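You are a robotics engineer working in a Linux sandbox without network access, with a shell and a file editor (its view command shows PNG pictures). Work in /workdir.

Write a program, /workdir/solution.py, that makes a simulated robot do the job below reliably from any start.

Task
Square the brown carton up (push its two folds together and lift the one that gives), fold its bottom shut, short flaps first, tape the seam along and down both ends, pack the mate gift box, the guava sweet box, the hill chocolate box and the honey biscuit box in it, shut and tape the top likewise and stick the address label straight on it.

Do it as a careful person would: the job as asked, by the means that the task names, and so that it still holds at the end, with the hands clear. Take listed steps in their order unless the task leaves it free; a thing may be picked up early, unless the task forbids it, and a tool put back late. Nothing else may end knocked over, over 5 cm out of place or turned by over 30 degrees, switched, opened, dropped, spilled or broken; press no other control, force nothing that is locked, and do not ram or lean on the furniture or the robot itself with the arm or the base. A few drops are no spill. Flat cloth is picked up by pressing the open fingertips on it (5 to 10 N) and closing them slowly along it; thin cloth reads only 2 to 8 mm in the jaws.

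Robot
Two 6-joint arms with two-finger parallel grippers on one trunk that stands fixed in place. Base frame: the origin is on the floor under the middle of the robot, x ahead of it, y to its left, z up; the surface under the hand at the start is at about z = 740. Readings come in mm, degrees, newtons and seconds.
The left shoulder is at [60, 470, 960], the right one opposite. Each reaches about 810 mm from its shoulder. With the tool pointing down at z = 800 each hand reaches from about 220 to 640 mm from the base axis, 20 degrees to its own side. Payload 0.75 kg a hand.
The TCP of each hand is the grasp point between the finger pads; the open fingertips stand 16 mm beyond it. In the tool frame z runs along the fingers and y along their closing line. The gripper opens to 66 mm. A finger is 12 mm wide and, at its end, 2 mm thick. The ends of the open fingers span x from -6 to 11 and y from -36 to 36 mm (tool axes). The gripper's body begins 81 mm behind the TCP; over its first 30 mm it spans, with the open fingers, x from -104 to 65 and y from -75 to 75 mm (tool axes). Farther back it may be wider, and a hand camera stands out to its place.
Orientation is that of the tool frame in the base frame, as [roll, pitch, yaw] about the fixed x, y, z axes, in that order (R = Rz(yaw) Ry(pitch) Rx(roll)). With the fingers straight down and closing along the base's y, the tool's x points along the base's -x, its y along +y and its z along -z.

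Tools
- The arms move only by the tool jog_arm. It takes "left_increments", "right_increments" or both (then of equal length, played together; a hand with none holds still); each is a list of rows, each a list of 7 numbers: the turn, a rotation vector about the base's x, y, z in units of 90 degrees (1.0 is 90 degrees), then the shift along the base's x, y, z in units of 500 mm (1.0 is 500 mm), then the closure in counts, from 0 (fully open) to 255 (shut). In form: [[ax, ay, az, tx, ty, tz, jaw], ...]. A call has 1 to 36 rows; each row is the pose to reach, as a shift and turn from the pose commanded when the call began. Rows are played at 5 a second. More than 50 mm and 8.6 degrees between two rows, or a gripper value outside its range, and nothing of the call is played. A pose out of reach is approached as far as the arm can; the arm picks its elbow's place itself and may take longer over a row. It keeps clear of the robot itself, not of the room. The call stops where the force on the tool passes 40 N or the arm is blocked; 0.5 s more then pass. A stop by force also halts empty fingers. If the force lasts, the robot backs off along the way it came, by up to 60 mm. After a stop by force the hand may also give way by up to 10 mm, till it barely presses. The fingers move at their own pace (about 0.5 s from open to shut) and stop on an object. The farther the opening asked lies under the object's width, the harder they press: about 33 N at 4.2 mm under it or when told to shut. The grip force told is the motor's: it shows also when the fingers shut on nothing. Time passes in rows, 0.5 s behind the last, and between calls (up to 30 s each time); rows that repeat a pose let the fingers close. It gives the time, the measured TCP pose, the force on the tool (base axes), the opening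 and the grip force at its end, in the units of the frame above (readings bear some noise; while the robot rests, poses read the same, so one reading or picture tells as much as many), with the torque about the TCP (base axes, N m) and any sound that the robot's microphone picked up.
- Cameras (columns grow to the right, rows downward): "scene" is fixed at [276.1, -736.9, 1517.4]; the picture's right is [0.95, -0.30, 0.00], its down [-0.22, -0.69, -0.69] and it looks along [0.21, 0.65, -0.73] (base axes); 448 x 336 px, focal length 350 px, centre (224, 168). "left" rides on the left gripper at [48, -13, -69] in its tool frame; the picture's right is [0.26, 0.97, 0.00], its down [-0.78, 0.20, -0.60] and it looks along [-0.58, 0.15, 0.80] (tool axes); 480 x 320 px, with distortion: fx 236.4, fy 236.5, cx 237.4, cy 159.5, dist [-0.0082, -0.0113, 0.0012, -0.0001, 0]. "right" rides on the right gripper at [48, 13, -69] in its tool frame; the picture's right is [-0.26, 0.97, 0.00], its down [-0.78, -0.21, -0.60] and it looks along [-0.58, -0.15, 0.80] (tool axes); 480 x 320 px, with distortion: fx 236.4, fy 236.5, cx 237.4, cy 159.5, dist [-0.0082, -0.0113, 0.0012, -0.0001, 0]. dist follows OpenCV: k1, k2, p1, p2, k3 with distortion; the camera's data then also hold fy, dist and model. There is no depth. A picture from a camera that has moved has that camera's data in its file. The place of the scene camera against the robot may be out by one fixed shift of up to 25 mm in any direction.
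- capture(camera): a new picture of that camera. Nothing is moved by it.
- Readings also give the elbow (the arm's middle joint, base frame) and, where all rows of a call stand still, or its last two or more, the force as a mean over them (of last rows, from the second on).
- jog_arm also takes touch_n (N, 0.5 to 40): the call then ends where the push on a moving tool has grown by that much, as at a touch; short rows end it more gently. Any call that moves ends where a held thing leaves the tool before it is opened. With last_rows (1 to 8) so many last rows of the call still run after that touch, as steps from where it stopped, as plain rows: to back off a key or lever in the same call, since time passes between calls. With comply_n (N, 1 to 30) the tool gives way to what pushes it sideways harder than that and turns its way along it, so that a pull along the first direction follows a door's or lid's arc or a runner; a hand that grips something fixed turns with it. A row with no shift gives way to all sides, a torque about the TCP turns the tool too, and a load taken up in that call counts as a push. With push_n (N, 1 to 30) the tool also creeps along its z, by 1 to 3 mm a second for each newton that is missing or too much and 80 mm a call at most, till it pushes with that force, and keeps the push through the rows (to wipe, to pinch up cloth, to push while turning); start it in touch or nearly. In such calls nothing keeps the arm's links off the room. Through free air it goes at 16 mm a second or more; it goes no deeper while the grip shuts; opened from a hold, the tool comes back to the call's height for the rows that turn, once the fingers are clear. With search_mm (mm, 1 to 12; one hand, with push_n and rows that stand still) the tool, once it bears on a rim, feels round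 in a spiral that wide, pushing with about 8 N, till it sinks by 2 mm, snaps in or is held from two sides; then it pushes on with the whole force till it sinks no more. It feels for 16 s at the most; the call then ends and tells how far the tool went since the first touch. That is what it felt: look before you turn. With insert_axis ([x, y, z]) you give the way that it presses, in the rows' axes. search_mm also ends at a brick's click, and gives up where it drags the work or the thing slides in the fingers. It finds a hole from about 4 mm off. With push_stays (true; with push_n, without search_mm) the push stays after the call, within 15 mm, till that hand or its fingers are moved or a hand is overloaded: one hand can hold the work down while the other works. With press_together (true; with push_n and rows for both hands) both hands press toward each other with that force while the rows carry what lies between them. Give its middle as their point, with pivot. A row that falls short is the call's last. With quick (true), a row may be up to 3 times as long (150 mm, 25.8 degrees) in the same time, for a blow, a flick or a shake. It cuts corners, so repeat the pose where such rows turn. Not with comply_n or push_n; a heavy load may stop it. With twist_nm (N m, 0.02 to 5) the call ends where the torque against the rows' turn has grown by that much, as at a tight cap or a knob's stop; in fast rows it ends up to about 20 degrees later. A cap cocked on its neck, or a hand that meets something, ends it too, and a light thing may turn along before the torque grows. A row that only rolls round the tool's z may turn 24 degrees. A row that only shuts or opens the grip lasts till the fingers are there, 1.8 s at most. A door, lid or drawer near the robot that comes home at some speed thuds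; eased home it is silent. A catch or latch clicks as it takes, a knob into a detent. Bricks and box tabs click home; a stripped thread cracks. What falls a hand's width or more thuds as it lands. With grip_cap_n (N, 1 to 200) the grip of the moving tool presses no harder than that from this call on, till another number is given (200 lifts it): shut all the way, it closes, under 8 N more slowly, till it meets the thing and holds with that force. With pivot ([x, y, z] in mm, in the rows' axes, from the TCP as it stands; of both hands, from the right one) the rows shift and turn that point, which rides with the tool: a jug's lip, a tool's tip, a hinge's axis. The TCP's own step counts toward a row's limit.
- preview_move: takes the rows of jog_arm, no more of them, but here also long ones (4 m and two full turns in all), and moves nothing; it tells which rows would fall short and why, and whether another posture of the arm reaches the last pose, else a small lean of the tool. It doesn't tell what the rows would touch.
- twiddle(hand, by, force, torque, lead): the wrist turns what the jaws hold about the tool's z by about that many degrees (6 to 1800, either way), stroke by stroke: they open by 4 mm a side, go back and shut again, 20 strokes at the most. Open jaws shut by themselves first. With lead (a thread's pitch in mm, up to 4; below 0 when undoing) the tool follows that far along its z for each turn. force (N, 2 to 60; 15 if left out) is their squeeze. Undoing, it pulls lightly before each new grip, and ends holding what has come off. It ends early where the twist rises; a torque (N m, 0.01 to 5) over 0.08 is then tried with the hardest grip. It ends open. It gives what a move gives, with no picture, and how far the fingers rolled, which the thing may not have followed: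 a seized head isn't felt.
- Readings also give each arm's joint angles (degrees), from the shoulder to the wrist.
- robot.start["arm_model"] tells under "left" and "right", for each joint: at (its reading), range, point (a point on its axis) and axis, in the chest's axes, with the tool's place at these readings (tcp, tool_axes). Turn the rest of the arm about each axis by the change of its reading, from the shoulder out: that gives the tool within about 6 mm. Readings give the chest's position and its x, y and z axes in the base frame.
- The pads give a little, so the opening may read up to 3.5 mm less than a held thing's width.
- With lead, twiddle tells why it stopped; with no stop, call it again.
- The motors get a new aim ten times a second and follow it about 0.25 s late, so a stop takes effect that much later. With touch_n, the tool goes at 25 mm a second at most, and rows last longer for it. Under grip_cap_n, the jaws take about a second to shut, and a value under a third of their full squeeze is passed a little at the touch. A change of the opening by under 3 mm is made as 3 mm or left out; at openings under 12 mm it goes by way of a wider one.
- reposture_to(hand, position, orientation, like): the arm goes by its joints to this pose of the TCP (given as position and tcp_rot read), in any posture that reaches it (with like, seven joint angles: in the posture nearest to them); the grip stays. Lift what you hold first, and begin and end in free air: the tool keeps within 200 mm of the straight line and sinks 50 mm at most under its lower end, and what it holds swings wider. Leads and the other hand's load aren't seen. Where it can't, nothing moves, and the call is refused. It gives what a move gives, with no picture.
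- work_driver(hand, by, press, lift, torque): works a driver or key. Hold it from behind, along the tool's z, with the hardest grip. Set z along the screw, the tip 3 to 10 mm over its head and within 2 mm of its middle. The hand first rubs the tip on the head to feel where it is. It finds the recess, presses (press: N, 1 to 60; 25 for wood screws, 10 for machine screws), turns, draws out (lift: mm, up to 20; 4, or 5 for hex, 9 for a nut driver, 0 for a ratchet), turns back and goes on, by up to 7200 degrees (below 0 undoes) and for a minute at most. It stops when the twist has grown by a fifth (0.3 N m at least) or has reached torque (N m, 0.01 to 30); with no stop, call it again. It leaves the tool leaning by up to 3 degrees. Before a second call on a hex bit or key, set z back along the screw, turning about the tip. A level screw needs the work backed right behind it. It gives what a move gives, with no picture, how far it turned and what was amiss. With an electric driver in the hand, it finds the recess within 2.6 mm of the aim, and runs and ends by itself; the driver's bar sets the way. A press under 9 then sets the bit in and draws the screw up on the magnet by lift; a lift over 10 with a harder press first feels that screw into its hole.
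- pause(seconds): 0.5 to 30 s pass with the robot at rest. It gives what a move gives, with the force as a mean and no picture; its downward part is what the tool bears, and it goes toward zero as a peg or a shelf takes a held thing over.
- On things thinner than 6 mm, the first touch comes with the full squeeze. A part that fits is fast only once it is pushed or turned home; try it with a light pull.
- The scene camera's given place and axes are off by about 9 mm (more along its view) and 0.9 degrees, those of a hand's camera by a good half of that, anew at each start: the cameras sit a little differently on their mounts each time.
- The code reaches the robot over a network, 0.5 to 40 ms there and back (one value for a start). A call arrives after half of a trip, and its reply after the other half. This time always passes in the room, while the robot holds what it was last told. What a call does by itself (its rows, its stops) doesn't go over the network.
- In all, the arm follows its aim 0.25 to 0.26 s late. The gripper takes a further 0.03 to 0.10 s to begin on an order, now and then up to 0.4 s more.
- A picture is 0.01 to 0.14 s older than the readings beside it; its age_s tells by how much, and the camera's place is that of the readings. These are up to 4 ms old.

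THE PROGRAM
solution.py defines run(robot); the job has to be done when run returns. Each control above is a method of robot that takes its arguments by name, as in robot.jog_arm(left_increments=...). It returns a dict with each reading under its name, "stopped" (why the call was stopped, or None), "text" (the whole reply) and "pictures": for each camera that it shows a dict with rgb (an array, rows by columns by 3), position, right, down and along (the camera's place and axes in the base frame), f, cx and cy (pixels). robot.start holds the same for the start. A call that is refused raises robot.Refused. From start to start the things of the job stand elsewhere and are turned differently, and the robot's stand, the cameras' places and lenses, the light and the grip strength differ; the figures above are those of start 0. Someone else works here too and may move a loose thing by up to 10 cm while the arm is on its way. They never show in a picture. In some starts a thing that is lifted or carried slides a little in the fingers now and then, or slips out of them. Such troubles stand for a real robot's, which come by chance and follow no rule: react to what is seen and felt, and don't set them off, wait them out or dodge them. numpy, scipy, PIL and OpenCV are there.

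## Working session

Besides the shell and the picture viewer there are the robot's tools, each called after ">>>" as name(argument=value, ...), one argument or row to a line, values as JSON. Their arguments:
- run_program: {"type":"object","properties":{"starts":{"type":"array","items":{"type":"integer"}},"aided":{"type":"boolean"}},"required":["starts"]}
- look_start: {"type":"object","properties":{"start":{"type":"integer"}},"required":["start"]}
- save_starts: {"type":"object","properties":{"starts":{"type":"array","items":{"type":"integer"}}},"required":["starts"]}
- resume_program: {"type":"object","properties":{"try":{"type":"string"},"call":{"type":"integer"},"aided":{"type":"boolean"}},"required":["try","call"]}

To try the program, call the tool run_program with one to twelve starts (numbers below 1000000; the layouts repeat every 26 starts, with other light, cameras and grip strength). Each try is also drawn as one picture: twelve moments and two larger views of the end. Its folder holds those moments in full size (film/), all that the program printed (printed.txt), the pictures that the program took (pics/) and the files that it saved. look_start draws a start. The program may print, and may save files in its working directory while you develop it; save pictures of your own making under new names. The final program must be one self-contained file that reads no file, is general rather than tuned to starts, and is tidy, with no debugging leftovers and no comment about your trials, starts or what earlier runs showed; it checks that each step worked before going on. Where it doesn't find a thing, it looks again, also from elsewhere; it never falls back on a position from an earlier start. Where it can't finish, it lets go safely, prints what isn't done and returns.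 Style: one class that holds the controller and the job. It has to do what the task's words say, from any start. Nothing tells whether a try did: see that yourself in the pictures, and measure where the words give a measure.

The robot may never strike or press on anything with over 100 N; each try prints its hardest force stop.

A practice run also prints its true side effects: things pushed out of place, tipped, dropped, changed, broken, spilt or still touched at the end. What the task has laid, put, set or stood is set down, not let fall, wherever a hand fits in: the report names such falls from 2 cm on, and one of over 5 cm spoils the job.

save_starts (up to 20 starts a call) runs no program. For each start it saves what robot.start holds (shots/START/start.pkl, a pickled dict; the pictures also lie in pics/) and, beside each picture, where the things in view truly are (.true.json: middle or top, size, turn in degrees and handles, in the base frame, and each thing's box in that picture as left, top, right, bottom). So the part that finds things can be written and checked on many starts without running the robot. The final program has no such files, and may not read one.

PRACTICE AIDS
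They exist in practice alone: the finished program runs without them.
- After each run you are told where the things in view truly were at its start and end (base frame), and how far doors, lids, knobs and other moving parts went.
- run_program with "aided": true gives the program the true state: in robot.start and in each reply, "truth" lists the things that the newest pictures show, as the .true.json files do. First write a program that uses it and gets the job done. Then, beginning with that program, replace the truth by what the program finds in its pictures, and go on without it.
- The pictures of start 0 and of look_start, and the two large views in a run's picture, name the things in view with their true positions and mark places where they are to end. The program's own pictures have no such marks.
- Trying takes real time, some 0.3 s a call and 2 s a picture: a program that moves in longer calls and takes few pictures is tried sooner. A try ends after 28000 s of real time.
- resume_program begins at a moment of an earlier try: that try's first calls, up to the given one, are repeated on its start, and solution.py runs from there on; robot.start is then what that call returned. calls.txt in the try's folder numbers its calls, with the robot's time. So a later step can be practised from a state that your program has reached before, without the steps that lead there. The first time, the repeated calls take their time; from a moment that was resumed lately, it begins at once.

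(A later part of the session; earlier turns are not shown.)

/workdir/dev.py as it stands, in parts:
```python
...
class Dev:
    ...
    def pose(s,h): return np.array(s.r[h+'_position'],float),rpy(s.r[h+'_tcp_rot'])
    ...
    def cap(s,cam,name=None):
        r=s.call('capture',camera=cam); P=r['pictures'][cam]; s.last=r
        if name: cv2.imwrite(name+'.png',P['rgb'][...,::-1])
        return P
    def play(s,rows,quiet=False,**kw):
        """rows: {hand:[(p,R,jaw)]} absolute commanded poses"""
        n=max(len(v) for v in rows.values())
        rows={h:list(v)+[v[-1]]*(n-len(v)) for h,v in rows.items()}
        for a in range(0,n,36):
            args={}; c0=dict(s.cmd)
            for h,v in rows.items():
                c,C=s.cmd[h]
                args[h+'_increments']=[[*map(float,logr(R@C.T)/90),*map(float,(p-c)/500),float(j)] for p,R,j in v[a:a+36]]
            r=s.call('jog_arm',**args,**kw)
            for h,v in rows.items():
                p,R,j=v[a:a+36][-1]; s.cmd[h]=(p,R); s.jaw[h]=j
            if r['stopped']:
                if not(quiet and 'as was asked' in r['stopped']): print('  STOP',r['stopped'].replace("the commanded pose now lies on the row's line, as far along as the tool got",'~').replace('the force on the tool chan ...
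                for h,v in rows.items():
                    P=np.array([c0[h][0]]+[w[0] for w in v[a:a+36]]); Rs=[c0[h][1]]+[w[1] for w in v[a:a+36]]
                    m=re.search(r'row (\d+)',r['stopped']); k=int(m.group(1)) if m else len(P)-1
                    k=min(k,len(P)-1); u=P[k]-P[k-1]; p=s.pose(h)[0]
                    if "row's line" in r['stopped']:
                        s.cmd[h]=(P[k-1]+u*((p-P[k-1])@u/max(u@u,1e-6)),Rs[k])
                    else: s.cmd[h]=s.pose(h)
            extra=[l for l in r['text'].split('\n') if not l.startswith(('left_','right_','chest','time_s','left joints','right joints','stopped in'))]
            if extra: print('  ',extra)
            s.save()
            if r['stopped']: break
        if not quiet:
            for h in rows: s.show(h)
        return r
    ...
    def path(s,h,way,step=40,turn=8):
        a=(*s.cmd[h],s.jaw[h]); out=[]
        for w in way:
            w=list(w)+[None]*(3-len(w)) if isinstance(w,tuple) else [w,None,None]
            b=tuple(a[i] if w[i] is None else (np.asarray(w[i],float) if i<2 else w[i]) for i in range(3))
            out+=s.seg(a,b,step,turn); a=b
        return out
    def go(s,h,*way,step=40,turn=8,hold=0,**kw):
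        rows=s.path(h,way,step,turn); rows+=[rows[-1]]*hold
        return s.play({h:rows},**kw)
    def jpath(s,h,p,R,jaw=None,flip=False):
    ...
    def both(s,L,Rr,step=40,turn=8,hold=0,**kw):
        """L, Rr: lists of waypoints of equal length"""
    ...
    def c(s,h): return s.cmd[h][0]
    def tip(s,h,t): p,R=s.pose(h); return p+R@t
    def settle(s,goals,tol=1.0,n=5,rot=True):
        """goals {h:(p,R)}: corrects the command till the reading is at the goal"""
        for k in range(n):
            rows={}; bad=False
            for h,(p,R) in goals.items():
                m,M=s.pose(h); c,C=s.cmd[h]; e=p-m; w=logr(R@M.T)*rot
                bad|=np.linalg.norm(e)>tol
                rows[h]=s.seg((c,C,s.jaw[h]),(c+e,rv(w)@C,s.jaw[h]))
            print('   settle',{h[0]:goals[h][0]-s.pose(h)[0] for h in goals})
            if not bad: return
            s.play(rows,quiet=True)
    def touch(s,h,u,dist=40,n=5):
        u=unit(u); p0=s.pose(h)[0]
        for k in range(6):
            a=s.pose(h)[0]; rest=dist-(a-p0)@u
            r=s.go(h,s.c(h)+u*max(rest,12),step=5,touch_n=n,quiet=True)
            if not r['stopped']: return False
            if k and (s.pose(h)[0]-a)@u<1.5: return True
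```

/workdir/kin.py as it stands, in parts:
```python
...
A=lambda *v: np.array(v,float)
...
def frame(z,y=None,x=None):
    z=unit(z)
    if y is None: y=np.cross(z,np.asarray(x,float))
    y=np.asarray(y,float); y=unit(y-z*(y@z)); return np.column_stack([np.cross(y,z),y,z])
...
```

```bash
cd /workdir; cat cam.py vw.py tr.py; ls runs; cat runs/013_start24/printed.txt | head -80
```

```text
import json,glob,cv2,numpy as np
def load(path):
    P=json.load(open(path[:-4]+'.json')); P['rgb']=cv2.imread(path)[...,::-1].copy()
    for k in ('position','right','down','along'): P[k]=np.array(P[k],float)
    return P
def pics(run,pat='*'):
    return [load(f) for f in sorted(glob.glob('/workdir/runs/%03d_*/pics/%s.png'%(run,pat)))]
def K(P): return np.array([[P['f'],0,P['cx']],[0,P.get('fy',P['f']),P['cy']],[0,0,1]])
def D(P): return np.array(P.get('dist',np.zeros(5)),float)
def Rc(P): return np.column_stack([P['right'],P['down'],P['along']])
def proj(P,pts):
    pts=np.asarray(pts,float); c=(pts.reshape(-1,3)-P['position'])@Rc(P)
    z=np.maximum(c[:,2],1e-3); x,y=c[:,0]/z,c[:,1]/z; k1,k2,p1,p2,k3=D(P); r=np.minimum(x*x+y*y,2.5)
    g=1+k1*r+k2*r*r+k3*r**3
    xd=x*g+2*p1*x*y+p2*(r+2*x*x); yd=y*g+p1*(r+2*y*y)+2*p2*x*y
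    k=K(P); return np.stack([k[0,0]*xd+k[0,2],k[1,1]*yd+k[1,2]],-1).reshape(pts.shape[:-1]+(2,))
def ray(P,uv):
    uv=np.asarray(uv,float); n=cv2.undistortPoints(uv.reshape(-1,1,2),K(P),D(P)).reshape(-1,2)
    return (np.column_stack([n,np.ones(len(n))])@Rc(P).T).reshape(uv.shape[:-1]+(3,))
def onz(P,uv,z):
    d=ray(P,uv); return P['position']+d*((z-P['position'][2])/d[...,2])[...,None]
def ortho(P,o,ex,ey,xr,yr,s=2):
    xs=np.arange(xr[0],xr[1],1/s); ys=np.arange(yr[1],yr[0],-1/s)
    G=np.asarray(o,float)+xs[None,:,None]*np.asarray(ex,float)+ys[:,None,None]*np.asarray(ey,float)
    uv=proj(P,G).astype(np.float32)
    return cv2.remap(P['rgb'],uv[...,0],uv[...,1],cv2.INTER_CUBIC)
def grid(im,xr,yr,s,step=20):
    im=im.copy()
    for x in range(int(np.ceil(xr[0]/step))*step,int(xr[1]),step):
        u=int((x-xr[0])*s); im[:,u]=im[:,u]//2+100; cv2.putText(im,str(x),(u+1,10),0,0.35,(255,255,0),1)
    for y in range(int(np.ceil(yr[0]/step))*step+step,int(yr[1]),step):
        v=int((yr[1]-y)*s); im[v]=im[v]//2+100; cv2.putText(im,str(y),(1,v-1),0,0.35,(255,255,0),1)
    return im
def save(n,im): cv2.imwrite('/workdir/view/'+n+'.png',np.ascontiguousarray(im[...,::-1]))
import sys,cv2,numpy as np,glob
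# usage: vw.py run cols scale name1 name2 ...   (names ending with ~ are turned by 180)
def main(run,cols,scale,names,out='view/a.png'):
    R=glob.glob('/workdir/runs/%03d_*'%int(run))[0]+'/'
    fs=[]
    for n in names:
        fl=n.endswith('~'); n=n.rstrip('~')
        fs+=[(f,fl) for f in sorted(glob.glob(R+n+'.png'))]
    ims=[]
    for f,fl in fs:
        i=cv2.imread(f)
        if fl: i=np.ascontiguousarray(i[::-1,::-1])
        i=cv2.resize(i,None,fx=scale,fy=scale,interpolation=cv2.INTER_CUBIC if scale>1 else cv2.INTER_AREA)
        cv2.putText(i,f.split('/')[-1][:-4],(3,14),cv2.FONT_HERSHEY_SIMPLEX,0.5,(0,255,255),1); ims.append(i)
    h=max(i.shape[0] for i in ims); w=max(i.shape[1] for i in ims)
    M=np.zeros(((len(ims)+cols-1)//cols*h,cols*w,3),np.uint8)
    for k,i in enumerate(ims):
        r,c=divmod(k,cols); M[r*h:r*h+i.shape[0],c*w:c*w+i.shape[1]]=i
    cv2.imwrite(out,M)
if __name__=='__main__': main(sys.argv[1],int(sys.argv[2]),float(sys.argv[3]),sys.argv[4:])
import json,glob,pickle
names=set()
T={}
for s in range(26):
    T[s]={}
    for c in ['scene','left','right']:
        for t in json.load(open(f'shots/{s}/pics/000_{c}.true.json'))['things']:
            T[s][t['name']]=t; names.add(t['name'])
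if __name__=='__main__':
    print(sorted(names))
    for s in range(26):
        d=pickle.load(open(f'shots/{s}/start.pkl','rb'))
        def f(n):
            t=T[s].get(n)
            if not t: return '-'
            return '%d,%d,%d/%d'%(*t['centre'],t['yaw'])
        print(s,'|',f('brown carton'),'|',f('tape gun'),'|',f('label feeder'),'|',f('address label'),'|',f('mate gift box'),f('guava sweet box'),f('hill chocolate box'),f('honey biscuit box'),'| sh',d['arm_model']['left']['point'][1],d['arm_model']['right']['point'][1],d['chest position'])
003_start0
004_start0
005_start0
006_start0
007_start0
008_start13
009_start13
010_start13
011_start13
012_start13
013_start24
tip [330.7  29.2 737.3]
tip [ 351.8 -403.2  743.2]
   settle {'r': array([ 0.3,  1.7, -1.5])}
   settle {'r': array([ 0.3,  0.6, -2.7])}
   settle {'r': array([-1.4, -0.1, -2.7])}
   settle {'r': array([-1.6, -0.7,  0.4])}
#11  l p [324.1  30.4 751.3] e [-0.8  3.9  1.9] [-0.1 -0.2  0.3] F [-4.   6.1  4.1] w 0.0 q [ 53  39 100  43  22  19]
#12  r p [ 361.4 -368.6  777.5] e [ 16.4 -44.8  -3.3] [-1.7 -2.2 -5.5] F [  3.1 -32.3   6. ] w 66.1 q [ -2  22 134  61  39 -53]
#12  l p [325.2  32.3 750.9] e [0.3 5.8 1.5] [ 0.1 -0.1  0.1] F [-6.6 14.5 13.2] w 0.0 q [ 53  39 100  43  23  19]
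  carton [338.0, -98.0, 743.0] yaw -86.0 tilt 1 bbf 0 btf 0 bw 178 fbf 0 ftf 0 lbf 0 ltf 0 lw 2 rtf -0
pre 45.836036163328345
#14  r p [ 361.  -368.4  780.1] e [ 16.  -43.9 -10.3] [-3.3 -2.2 -5.5] F [  3.5 -31.   -4.4] w 66.1 q [ -2  21 134  61  40 -53]
  carton [338.0, -97.0, 744.0] yaw -86.0 tilt 0 bbf 0 btf 0 bw 178 fbf 0 ftf 0 lbf 0 ltf 0 lw 2 rtf -0
#16  r p [ 361.3 -369.   790.1] e [ 16.3 -44.6  -9.5] [-3.  -2.2 -5.5] F [  1.9 -31.2  -4.1] w 66.1 q [ -3  20 134  60  43 -53]
  carton [338.0, -97.0, 747.0] yaw -86.0 tilt 1 bbf 0 btf 0 bw 178 fbf 0 ftf 0 lbf 0 ltf 0 lw 2 rtf -0
#18  r p [ 351.1 -371.   814.8] e [  4.9 -22.9  -6.1] [-1.2 -0.7 -2.8] F [  0.1 -15.3  -3.4] w 66.1 q [ -6  18 134  57  51 -53]
  carton [335.0, -97.0, 753.0] yaw -87.0 tilt 4 bbf 0 btf 0 bw 178 fbf 0 ftf 0 lbf 0 ltf 0 lw 2 rtf -0
#20  r p [ 355.1 -370.   857.3] e [  9.  -24.3  -6. ] [-1.6 -1.1 -3.5] F [  4.1 -18.5   0.3] w 66.1 q [-10  13 132  58  61 -52]
  carton [336.0, -96.0, 765.0] yaw -87.0 tilt 10 bbf 0 btf 0 bw 178 fbf 0 ftf 0 lbf 0 ltf 0 lw 2 rtf -0
  STOP stopped in row 11 (right hand): the arm was blocked (hand on something outside); the commanded pose is now the measured one
   ['stops so far: 1']
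#22  r p [ 368.7 -359.6  899.9] e [0. 0. 0.] [0. 0. 0.] F [-0.6 -0.1  2.3] w 66.1 q [ -7   6 131  58  61 -43]
  carton [341.0, -99.0, 745.0] yaw -84.0 tilt 2 bbf 0 btf 0 bw 178 fbf 0 ftf 0 lbf 0 ltf 0 lw 2 rtf 0
   ['stops so far: 1']
#24  r p [ 339.  -260.8  930.2] e [-2.5 -4.1 -7.9] [-0.6  1.3 -0.3] F [ 0.2 -1.6 -3.4] w 66.1 q [ 11   2 129  61  60 -29]
  carton [341.0, -98.0, 742.0] yaw -84.0 tilt 0 bbf 0 btf 0 bw 178 fbf 0 ftf -0 lbf 0 ltf 0 lw 2 rtf 0
   ['stops so far: 1']
#26  l p [326.9 120.  828.1] e [ 2.   3.5 -1.3] [0.1 0.2 0.5] F [ 4.1 -5.  -3.4] w 0.0 q [ 44  20 116  41  29  14]
  carton [341.0, -98.0, 742.0] yaw -84.0 tilt 0 bbf 0 btf 0 bw 178 fbf 0 ftf -0 lbf 0 ltf 0 lw 2 rtf 0
   ['stops so far: 1']
#28  r p [ 334.5 -201.7  937.2] e [-3.9 -4.1 -5. ] [-0.6  0.3 -0.1] F [-4.1 -2.7 -0.4] w 66.1 q [ 27   1 122  49  50  -7]
  carton [341.0, -98.0, 742.0] yaw -84.0 tilt 0 bbf 0 btf 0 bw 178 fbf 0 ftf -0 lbf 0 ltf 0 lw 2 rtf 0
   ['stops so far: 1']
#30  r p [ 333.9 -139.4  924.1] e [-1.1 -5.4 -4.8] [-0.6  0.7 -0.2] F [-3.8 -3.1 -1. ] w 66.1 q [ 40   9 111  33  47  17]
  carton [341.0, -98.0, 742.0] yaw -84.0 tilt 0 bbf 0 btf 0 bw 178 fbf 0 ftf -0 lbf 0 ltf 0 lw 2 rtf 0
   ['stops so far: 1']
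#32  r p [331.8 -83.1 889.2] e [-0.3 -5.1 -6.1] [-1.   0.3 -0.1] F [-3.8 -4.4 -0.2] w 66.1 q [49 20 98 18 49 36]
  carton [341.0, -98.0, 742.0] yaw -84.0 tilt 0 bbf 0 btf 0 bw 178 fbf 0 ftf -0 lbf 0 ltf 0 lw 2 rtf 0
   ['stops so far: 1']
#34  r p [ 330.6 -176.4  977.6] e [-1.5  1.6 -7.7] [-1.   0.8  0.1] F [ 4.4  4.8 -0.1] w 66.1 q [ 40   3 105  18  63  30]
  carton [341.0, -98.0, 742.0] yaw -84.0 tilt 0 bbf 0 btf 0 bw 178 fbf 0 ftf -0 lbf 0 ltf 0 lw 2 rtf 0
  carton [341.0, -98.0, 742.0] yaw -84.0 tilt 0 bbf 0 btf 0 bw 178 fbf 0 ftf -0 lbf 0 ltf 0 lw 2 rtf 0
```

View /workdir/start0/pics/000_scene.png

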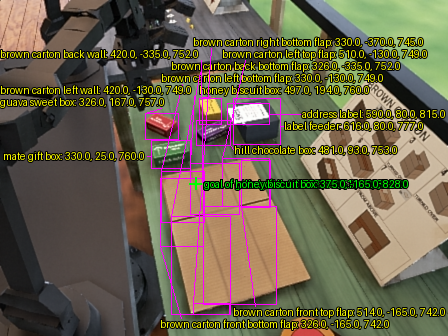

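```bash
cd /workdir; python3 tr.py | cut -c1-220; cat runs/010_start13/printed.txt | cut -c1-200; cat runs/010_start13/calls.txt | cut -c1-150 | head -50
```

```text
['address label', 'brown carton', 'brown carton back bottom flap', 'brown carton back top flap', 'brown carton back wall', 'brown carton front bottom flap', 'brown carton front top flap', 'brown carton inside', 'brown ca
0 | 420,-165,742/-90 | - | 616,80,777/-90 | 590,80,815/-90 | 330,25,760/0 326,167,757/131 481,93,753/-162 497,194,760/-89 | sh [60.0, 470.0, 0.0] [60.0, -470.0, 0.0] [-0.1, -0.1, 960.0]
1 | 329,-183,742/-99 | - | - | 603,21,815/-103 | 477,21,760/-14 274,159,757/28 513,188,753/13 391,173,760/-62 | sh [60.0, 470.0, 0.0] [60.0, -470.0, 0.0] [-0.2, 0.1, 960.0]
2 | - | - | 640,-33,777/-74 | 615,-40,815/-74 | 314,30,760/-4 356,133,757/-132 - 498,-6,760/7 | sh [60.0, 470.0, 0.0] [60.0, -470.0, 0.0] [-0.2, 0.1, 960.0]
3 | 476,-256,742/-83 | - | - | 623,-37,815/-88 | 324,-43,760/24 347,118,757/129 494,-44,753/0 519,78,760/-84 | sh [60.0, 470.0, 0.0] [60.0, -470.0, 0.0] [-0.1, -0.1, 959.9]
4 | 335,-196,742/-101 | - | - | 565,43,815/-102 | 294,30,760/0 277,142,757/-92 454,35,753/64 406,173,760/-2 | sh [60.0, 470.0, 0.0] [60.0, -470.0, 0.0] [-0.0, 0.0, 960.2]
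5 | 379,-136,742/-87 | - | 663,125,777/-60 | 641,112,815/-60 | 461,54,760/5 477,296,757/-6 331,128,753/149 307,262,760/112 | sh [60.0, 470.0, 0.0] [60.0, -470.0, 0.0] [0.0, -0.1, 959.9]
6 | 370,-215,742/-90 | - | - | 540,30,815/-90 | 280,-25,760/0 307,71,757/-127 415,-25,753/0 456,152,760/101 | sh [60.0, 470.0, 0.0] [60.0, -470.0, 0.0] [-0.0, 0.1, 960.0]
7 | 439,-205,742/-92 | - | - | 572,84,815/-86 | 318,-27,760/-4 358,186,757/-2 471,8,753/-81 355,84,760/12 | sh [60.0, 470.0, 0.0] [60.0, -470.0, 0.0] [0.2, 0.0, 959.9]
8 | 380,-300,742/-79 | - | - | 613,-59,815/-62 | 313,-84,760/12 387,151,757/157 454,-103,753/-156 456,20,760/30 | sh [60.0, 470.0, 0.0] [60.0, -470.0, 0.0] [0.1, 0.0, 960.1]
9 | 395,-171,742/-76 | - | 575,112,777/-85 | 549,110,815/-85 | 264,30,760/23 378,274,757/-16 397,36,753/12 369,173,760/-35 | sh [60.0, 470.0, 0.0] [60.0, -470.0, 0.0] [-0.1, 0.1, 960.0]
10 | 377,-176,742/-60 | - | 602,81,777/-71 | 577,72,815/-71 | 276,67,760/119 387,202,757/169 590,-94,753/-45 415,88,760/-10 | sh [60.0, 470.0, 0.0] [60.0, -470.0, 0.0] [0.0, -0.0, 960.0]
11 | 420,-115,742/-90 | - | - | 590,130,815/-90 | 330,75,760/0 341,250,757/-101 469,135,753/170 518,261,760/-157 | sh [60.0, 470.0, 0.0] [60.0, -470.0, 0.0] [-0.1, -0.1, 959.8]
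12 | 496,-83,742/-73 | - | 681,161,777/-88 | 655,160,815/-88 | 337,122,760/16 299,292,757/13 510,159,753/-25 495,317,760/56 | sh [60.0, 470.0, 0.0] [60.0, -470.0, 0.0] [0.0, 0.0, 960.1]
13 | 417,-67,742/-90 | - | 638,121,777/-76 | 613,115,815/-76 | 360,134,760/50 309,264,757/-138 490,172,753/-16 434,314,760/-30 | sh [60.0, 470.0, 0.0] [60.0, -470.0, 0.0] [0.1, -0.0, 960.0]
14 | 444,-158,742/-115 | - | 646,111,777/-74 | 621,104,815/-74 | 337,62,760/-10 323,180,757/4 464,93,753/-25 505,211,760/21 | sh [60.0, 470.0, 0.0] [60.0, -470.0, 0.0] [0.1, -0.1, 960.1]
15 | - | - | - | 630,72,815/-95 | 382,14,760/-8 - 514,15,753/5 433,121,760/-19 | sh [60.0, 470.0, 0.0] [60.0, -470.0, 0.0] [0.3, 0.1, 960.0]
16 | - | - | 516,180,777/-90 | 490,180,815/-90 | 247,227,760/-108 417,314,757/-87 356,89,753/175 365,225,760/0 | sh [60.0, 470.0, 0.0] [60.0, -470.0, 0.0] [-0.0, -0.2, 960.1]
17 | 370,-215,742/-90 | - | - | 540,30,815/-90 | 280,-25,760/0 278,112,757/-129 422,80,753/162 446,164,760/9 | sh [60.0, 470.0, 0.0] [60.0, -470.0, 0.0] [-0.2, 0.0, 959.9]
18 | 370,-165,742/-90 | - | 566,80,777/-90 | 540,80,815/-90 | 280,25,760/0 318,157,757/76 415,25,753/0 438,138,760/-57 | sh [60.0, 470.0, 0.0] [60.0, -470.0, 0.0] [0.2, 0.0, 959.9]
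19 | 408,-221,742/-66 | - | 616,-40,777/-120 | 594,-27,815/-120 | 266,100,760/93 317,-18,757/32 373,202,753/66 446,-2,760/-9 | sh [60.0, 470.0, 0.0] [60.0, -470.0, 0.0] [-0.1, 0.0, 959.9]
20 | 426,-142,742/-112 | - | 655,132,777/-98 | 629,136,815/-98 | 349,78,760/10 326,238,757/-137 516,47,753/19 458,236,760/-9 | sh [60.0, 470.0, 0.0] [60.0, -470.0, 0.0] [0.1, 0.2, 959.9]
21 | 349,-123,742/-89 | - | - | 623,36,815/-91 | 322,70,760/-12 327,191,757/104 450,109,753/-105 475,276,760/-139 | sh [60.0, 470.0, 0.0] [60.0, -470.0, 0.0] [0.1, 0.0, 960.0]
22 | 324,-202,742/-82 | - | - | 551,63,815/-118 | 280,26,760/-13 253,120,757/-9 419,56,753/-17 412,209,760/-40 | sh [60.0, 470.0, 0.0] [60.0, -470.0, 0.0] [-0.0, -0.0, 959.9]
23 | 286,-71,742/-85 | - | 639,110,777/-106 | 614,117,815/-106 | 299,113,760/177 255,266,757/22 423,95,753/-1 455,224,760/-26 | sh [60.0, 470.0, 0.0] [60.0, -470.0, 0.0] [0.0, 0.1, 960.0]
24 | 335,-102,742/-87 | - | 633,129,777/-91 | 607,130,815/-91 | 271,113,760/0 335,355,757/-62 397,147,753/-112 459,270,760/76 | sh [60.0, 470.0, 0.0] [60.0, -470.0, 0.0] [0.0, 0.0, 960.0]
25 | 339,-183,742/-90 | - | 564,155,777/-76 | 538,149,815/-76 | 279,32,760/-12 409,66,757/112 534,-31,753/22 425,213,760/172 | sh [60.0, 470.0, 0.0] [60.0, -470.0, 0.0] [-0.1, 0.1, 960.0]
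#1  r p [ 412.3 -352.7  823.2] e [-4.7  1.4  1.2] [ 1.   0.9 -0.2] F [ 5.9  0.1 -3.2] w 66.0 q [  0  22 119  48  52 -35]
#1  l p [413.6  49.  825.2] e [-3.4  0.9  3.2] [-0.4 -0.2  0.2] F [ 0.5 -2.5  2. ] w 66.0 q [41 36 90 46 38  8]
#2  l p [413.6  49.4 799.4] e [-3.4  1.3  2.4] [-0.4 -0.2  0.3] F [ 1.5 -1.1  2.3] w 66.0 q [41 39 91 49 35  4]
#2  r p [ 414.4 -352.2  805.8] e [-2.6  1.9  8.8] [ 1.1 -0.2 -0.2] F [0.7 0.5 2.5] w 66.0 q [  0  24 120  51  49 -39]
   settle {'l': array([ 3.4, -1.3, -2.4]), 'r': array([ 2.6, -1.9, -8.8])}
   settle {'l': array([ 3.7, -2.4,  4.4]), 'r': array([4.1, 0.7, 0.9])}
   settle {'l': array([1.1, 1.3, 0.4]), 'r': array([0.8, 1. , 1.5])}
   settle {'l': array([-1.8,  1.3,  0.2]), 'r': array([-1.9,  1.5,  1.7])}
   settle {'l': array([-0.6,  0.3,  2. ]), 'r': array([-0.2,  0.8,  1.5])}
tips [416.1  67.4 762. ] [-1.3, 1.0, 1.1] [ 419.3 -371.5  764.1] [-1.3, -1.2, 2.7]
tips [416.8  66.8 759.6] [-2.4, 1.1, 3.4] [ 420.3 -371.6  760.4] [-1.4, 0.0, 2.6]
tips [416.8  66.6 756. ] [-2.5, 0.6, 3.0] [ 420.  -371.6  755.2] [-2.1, -1.3, 3.8]
tips [416.6  67.  750.4] [-2.9, 2.2, 2.5] [ 419.9 -371.5  750.1] [-0.4, -0.3, 3.2]
tips [416.7  67.1 745. ] [-1.7, 1.0, 2.9] [ 418.8 -371.4  744.2] [-2.0, -1.0, 2.9]
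tips [417.4  66.8 744.8] [-4.9, 4.2, 9.5] [ 419.5 -371.6  742.1] [-5.7, -3.9, 11.9]
   settle {'r': array([0.3, 0.1, 8.9])}
   settle {'r': array([3.3, 0.4, 8.5])}
   settle {'r': array([ 2.2, -0.1,  3.8])}
   settle {'r': array([ 0.5, -0.4, -0.3])}
#20  l p [417.4  49.  776.9] e [-3.4  6.4  5.1] [-0.3  0.5  0.6] F [-9.8 10.8 12.3] w 65.8 q [40 43 89 51 35  1]
#20  r p [ 419.2 -344.1  784.2] e [-9.1 -2.3 -1.1] [ 1.1  1.3 -0.3] F [-0.  -0.8 -3.5] w 66.0 q [  2  28 118  52  47 -40]
  carton [417.0, -67.0, 742.0] yaw -90.0 tilt 0 bbf 0 btf 0 bw 178 fbf 0 ftf 0 lbf 0 ltf 0 lw 2 rtf -0 rw 2
#22  l p [419.5  46.4 776.8] e [0.7 8.8 5. ] [-0.2  0.4  1. ] F [-8.3 11.3 12. ] w 66.0 q [41 43 88 50 34  2]
#22  r p [ 419.4 -335.   784.6] e [-8.9 -3.2 -0.7] [ 0.9  1.3 -0.3] F [-0.4 -1.5 -3.2] w 66.0 q [  3  28 118  52  46 -39]
  carton [417.0, -63.0, 742.0] yaw -90.0 tilt 0 bbf 0 btf 0 bw 178 fbf 0 ftf 0 lbf 0 ltf 0 lw 2 rtf -0 rw 2
#24  l p [422.   44.2 776.8] e [ 5.2 11.6  5. ] [-0.2  0.2  1.4] F [-7.  11.5 11.7] w 66.0 q [41 43 88 50 34  3]
#24  r p [ 421.7 -332.7  784.1] e [ -6.6 -10.9  -1.2] [ 0.5  1.1 -1.1] F [-2.  -5.2 -2.3] w 66.0 q [  4  28 118  53  45 -38]
  carton [419.0, -61.0, 742.0] yaw -91.0 tilt 0 bbf 0 btf 0 bw 178 fbf 0 ftf 0 lbf 0 ltf 0 lw 2 rtf -0 rw 2
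#26  l p [422.2  43.9 776.7] e [ 7.4 16.3  4.9] [-0.   0.3  1.7] F [-9.7 16.1 14.7] w 66.0 q [41 43 88 49 34  4]
#26  r p [ 425.7 -332.3  784.1] e [ -2.6 -20.5  -1.2] [ 0.   0.7 -1.9] F [ -3.  -10.1  -1.2] w 66.0 q [  4  28 118  53  44 -37]
  carton [420.0, -61.0, 742.0] yaw -90.0 tilt 0 bbf 0 btf 0 bw 178 fbf 0 ftf 0 lbf 0 ltf 0 lw 2 rtf -0 rw 2
#28  l p [422.4  43.7 776.5] e [ 9.6 21.1  4.7] [0.2 0.6 2.1] F [-12.3  21.5  18.9] w 66.0 q [41 44 87 49 34  5]
#28  r p [ 428.5 -332.5  783.8] e [  0.2 -30.7  -1.5] [-0.4  0.5 -2.9] F [ -2.8 -14.8   0.7] w 66.0 q [  4  28 117  53  43 -36]
  carton [421.0, -61.0, 742.0] yaw -90.0 tilt 0 bbf 0 btf 0 bw 178 fbf 0 ftf 0 lbf 0 ltf 0 lw 2 rtf -0 rw 2
#30  l p [423.1  43.2 776.6] e [12.3 25.6  4.8] [0.5 0.9 2.4] F [-14.4  26.8  22.4] w 66.0 q [41 44 87 48 34  6]
#30  r p [ 431.2 -332.7  784.5] e [  2.9 -36.9  -6.8] [-0.6  0.7 -3.9] F [ -0.4 -17.4  -4.1] w 66.0 q [  4  28 117  52  43 -34]
  carton [422.0, -61.0, 742.0] yaw -90.0 tilt 0 bbf 0 btf 0 bw 178 fbf 0 ftf 0 lbf 0 ltf 0 lw 2 rtf -0 rw 2
  STOP stopped in row 3 (left hand): the force on the tool passed its limit at 40 N (the readings are from after the stop); the commanded pose is now the measured one
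   ['stops so far: 1, the hardest at 40 N']
#32  l p [424.1  42.8 776.9] e [0. 0. 0.] [0. 0. 0.] F [ 3.  -0.4  3.5] w 66.0 q [41 44 87 48 35  6]
#32  r p [ 434.2 -333.2  788.6] e [0. 0. 0.] [0. 0. 0.] F [ 0.8 -0.9  2. ] w 66.0 q [  4  27 117  52  43 -34]
  carton [423.0, -62.0, 742.0] yaw -89.0 tilt 0 bbf 0 btf 0 bw 176 fbf 0 ftf 0 lbf 0 ltf 0 lw 4 rtf -0 rw 2
   ['stops so far: 1, the hardest at 40 N']
#34  l p [424.1  42.8 776.8] e [ 2.   5.  -0.1] [0.1 0.  0.2] F [-1.8  4.1  3.1] w 66.0 q [41 44 87 48 34  7]
#34  r p [ 433.9 -333.5  788.4] e [-0.3 -6.3 -6.2] [-0.1  0.5 -0.6] F [ 3.2 -2.4 -3.7] w 66.0 q [  4  27 117  52  43 -33]
  carton [423.0, -62.0, 742.0] yaw -89.0 tilt 0 bbf 0 btf 0 bw 176 fbf 0 ftf 0 lbf 0 ltf 0 lw 4 rtf -0 rw 2
   ['stops so far: 1, the hardest at 40 N']
#36  l p [424.1  42.5 776.7] e [ 4.   9.7 -0.2] [0.4 0.1 0.5] F [-6.4  9.9  5. ] w 66.0 q [41 44 87 47 34  8]
#36  r p [ 433.9 -333.2  791.7] e [ -0.3 -12.   -8.9] [-0.5  0.7 -1.1] F [ 3.4 -5.  -4.6] w 66.0 q [  5  27 117  51  43 -31]
  carton [423.0, -62.0, 743.0] yaw -89.0 tilt 0 bbf 0 btf 0 bw 176 fbf 0 ftf 0 lbf 0 ltf 0 lw 4 rtf -0 rw 2
1 2.4 s jog_arm
2 3.5 s jog_arm
3 4.2 s jog_arm
4 4.9 s jog_arm
5 5.6 s jog_arm
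6 6.3 s jog_arm
7 7.0 s jog_arm
8 7.9 s jog_arm
9 8.6 s jog_arm
10 9.3 s jog_arm
11 10.0 s jog_arm
12 10.7 s jog_arm
13 11.4 s jog_arm
14 11.4 s capture
15 11.5 s capture
16 12.2 s jog_arm
17 12.9 s jog_arm
18 13.6 s jog_arm
19 13.6 s capture
20 15.2 s jog_arm
21 15.2 s capture
22 16.7 s jog_arm
23 16.7 s capture
24 18.2 s jog_arm
25 18.2 s capture
26 19.8 s jog_arm
27 19.8 s capture
28 21.3 s jog_arm
29 21.3 s capture
30 22.9 s jog_arm
31 22.9 s capture
32 23.9 s jog_arm
33 23.9 s capture
34 25.6 s jog_arm
35 25.6 s capture
36 27.1 s jog_arm
37 27.1 s capture
38 27.1 s capture
```

```bash
cd /workdir; python3 - <<'E'
import re
s=open('dev.py').read()
s=s.replace("            print('   settle',{h[0]:goals[h][0]-s.pose(h)[0] for h in goals})\n","")
s=s.replace("            if extra: print('  ',extra)","            extra=[l for l in extra if not l.startswith('stops so far')]\n            if extra: print('  ',extra)")
s+='''    def ang(s,n): 
        t=s.truth.get('brown carton '+n); return t['now'] if t else float('nan')
    def F(s,h): return np.array(s.r.get(h+'_mean force',s.r[h+'_force']))
def startno(): return int(os.getcwd().split('start')[-1])
'''
open('dev.py','w').write(s)
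E
cat > solution.py <<'E'
import sys; sys.path.insert(0,'/workdir')
from dev import *
def tilt(t): return frame(A(0,np.sin(np.radians(t)),-np.cos(np.radians(t))),Y)
def run(robot):
    d=Dev(robot); k=startno()//26
    hL,hR=[(2,8.5),(0,8.5),(2,6),(2,11)][k%4]
    o=A(417,53,0); W=lambda x,y,z:o+A(x,y,z)
    RL=tilt(-35); RR=tilt(35)
    tipL=A(0,33,16); tipR=A(0,-33,16)
    d.play({'right':d.jpath('right',W(2,-424,790)-RR@tipR,RR,0),'left':d.jpath('left',W(3,10,790)-RL@tipL,RL,0)},quiet=True)
    d.both([d.c('left')-Z*32],[d.c('right')-Z*32],step=10,quiet=True)
    g={}
    for h,t,R,up in (('left',tipL,RL,hL),('right',tipR,RR,hR)):
        d.touch(h,-Z); p=d.tip(h,t); print('tip',p,d.F(h)); p[2]+=up; g[h]=(p-R@t,R)
        d.go(h,d.c(h)+Z*(up+2),quiet=True)
    d.settle(g,rot=False,tol=1,n=6)
    print('set',d.tip('left',tipL),d.tip('right',tipR))
    def st(tag):
        d.cap('scene'); c=d.truth['brown carton']
        print(tag,'L',d.tip('left',tipL),d.F('left'),'R',d.tip('right',tipR),d.F('right'),'e',d.pose('right')[0]-d.c('right'),'lw',d.ang('left wall'),'z',c['centre'][2])
    d.go('right',d.c('right')+Y*42,step=8,quiet=True); st('touch')
    d.go('right',d.c('right')+Z*25,step=8,quiet=True); st('lift')
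    for i in range(8):
        r=d.go('right',d.c('right')+Y*6,hold=2,quiet=True); st('push')
        if r['stopped'] or d.ang('left wall')>5 or np.linalg.norm(d.F('right'))>35: break
E
```

```text
(no output)
```

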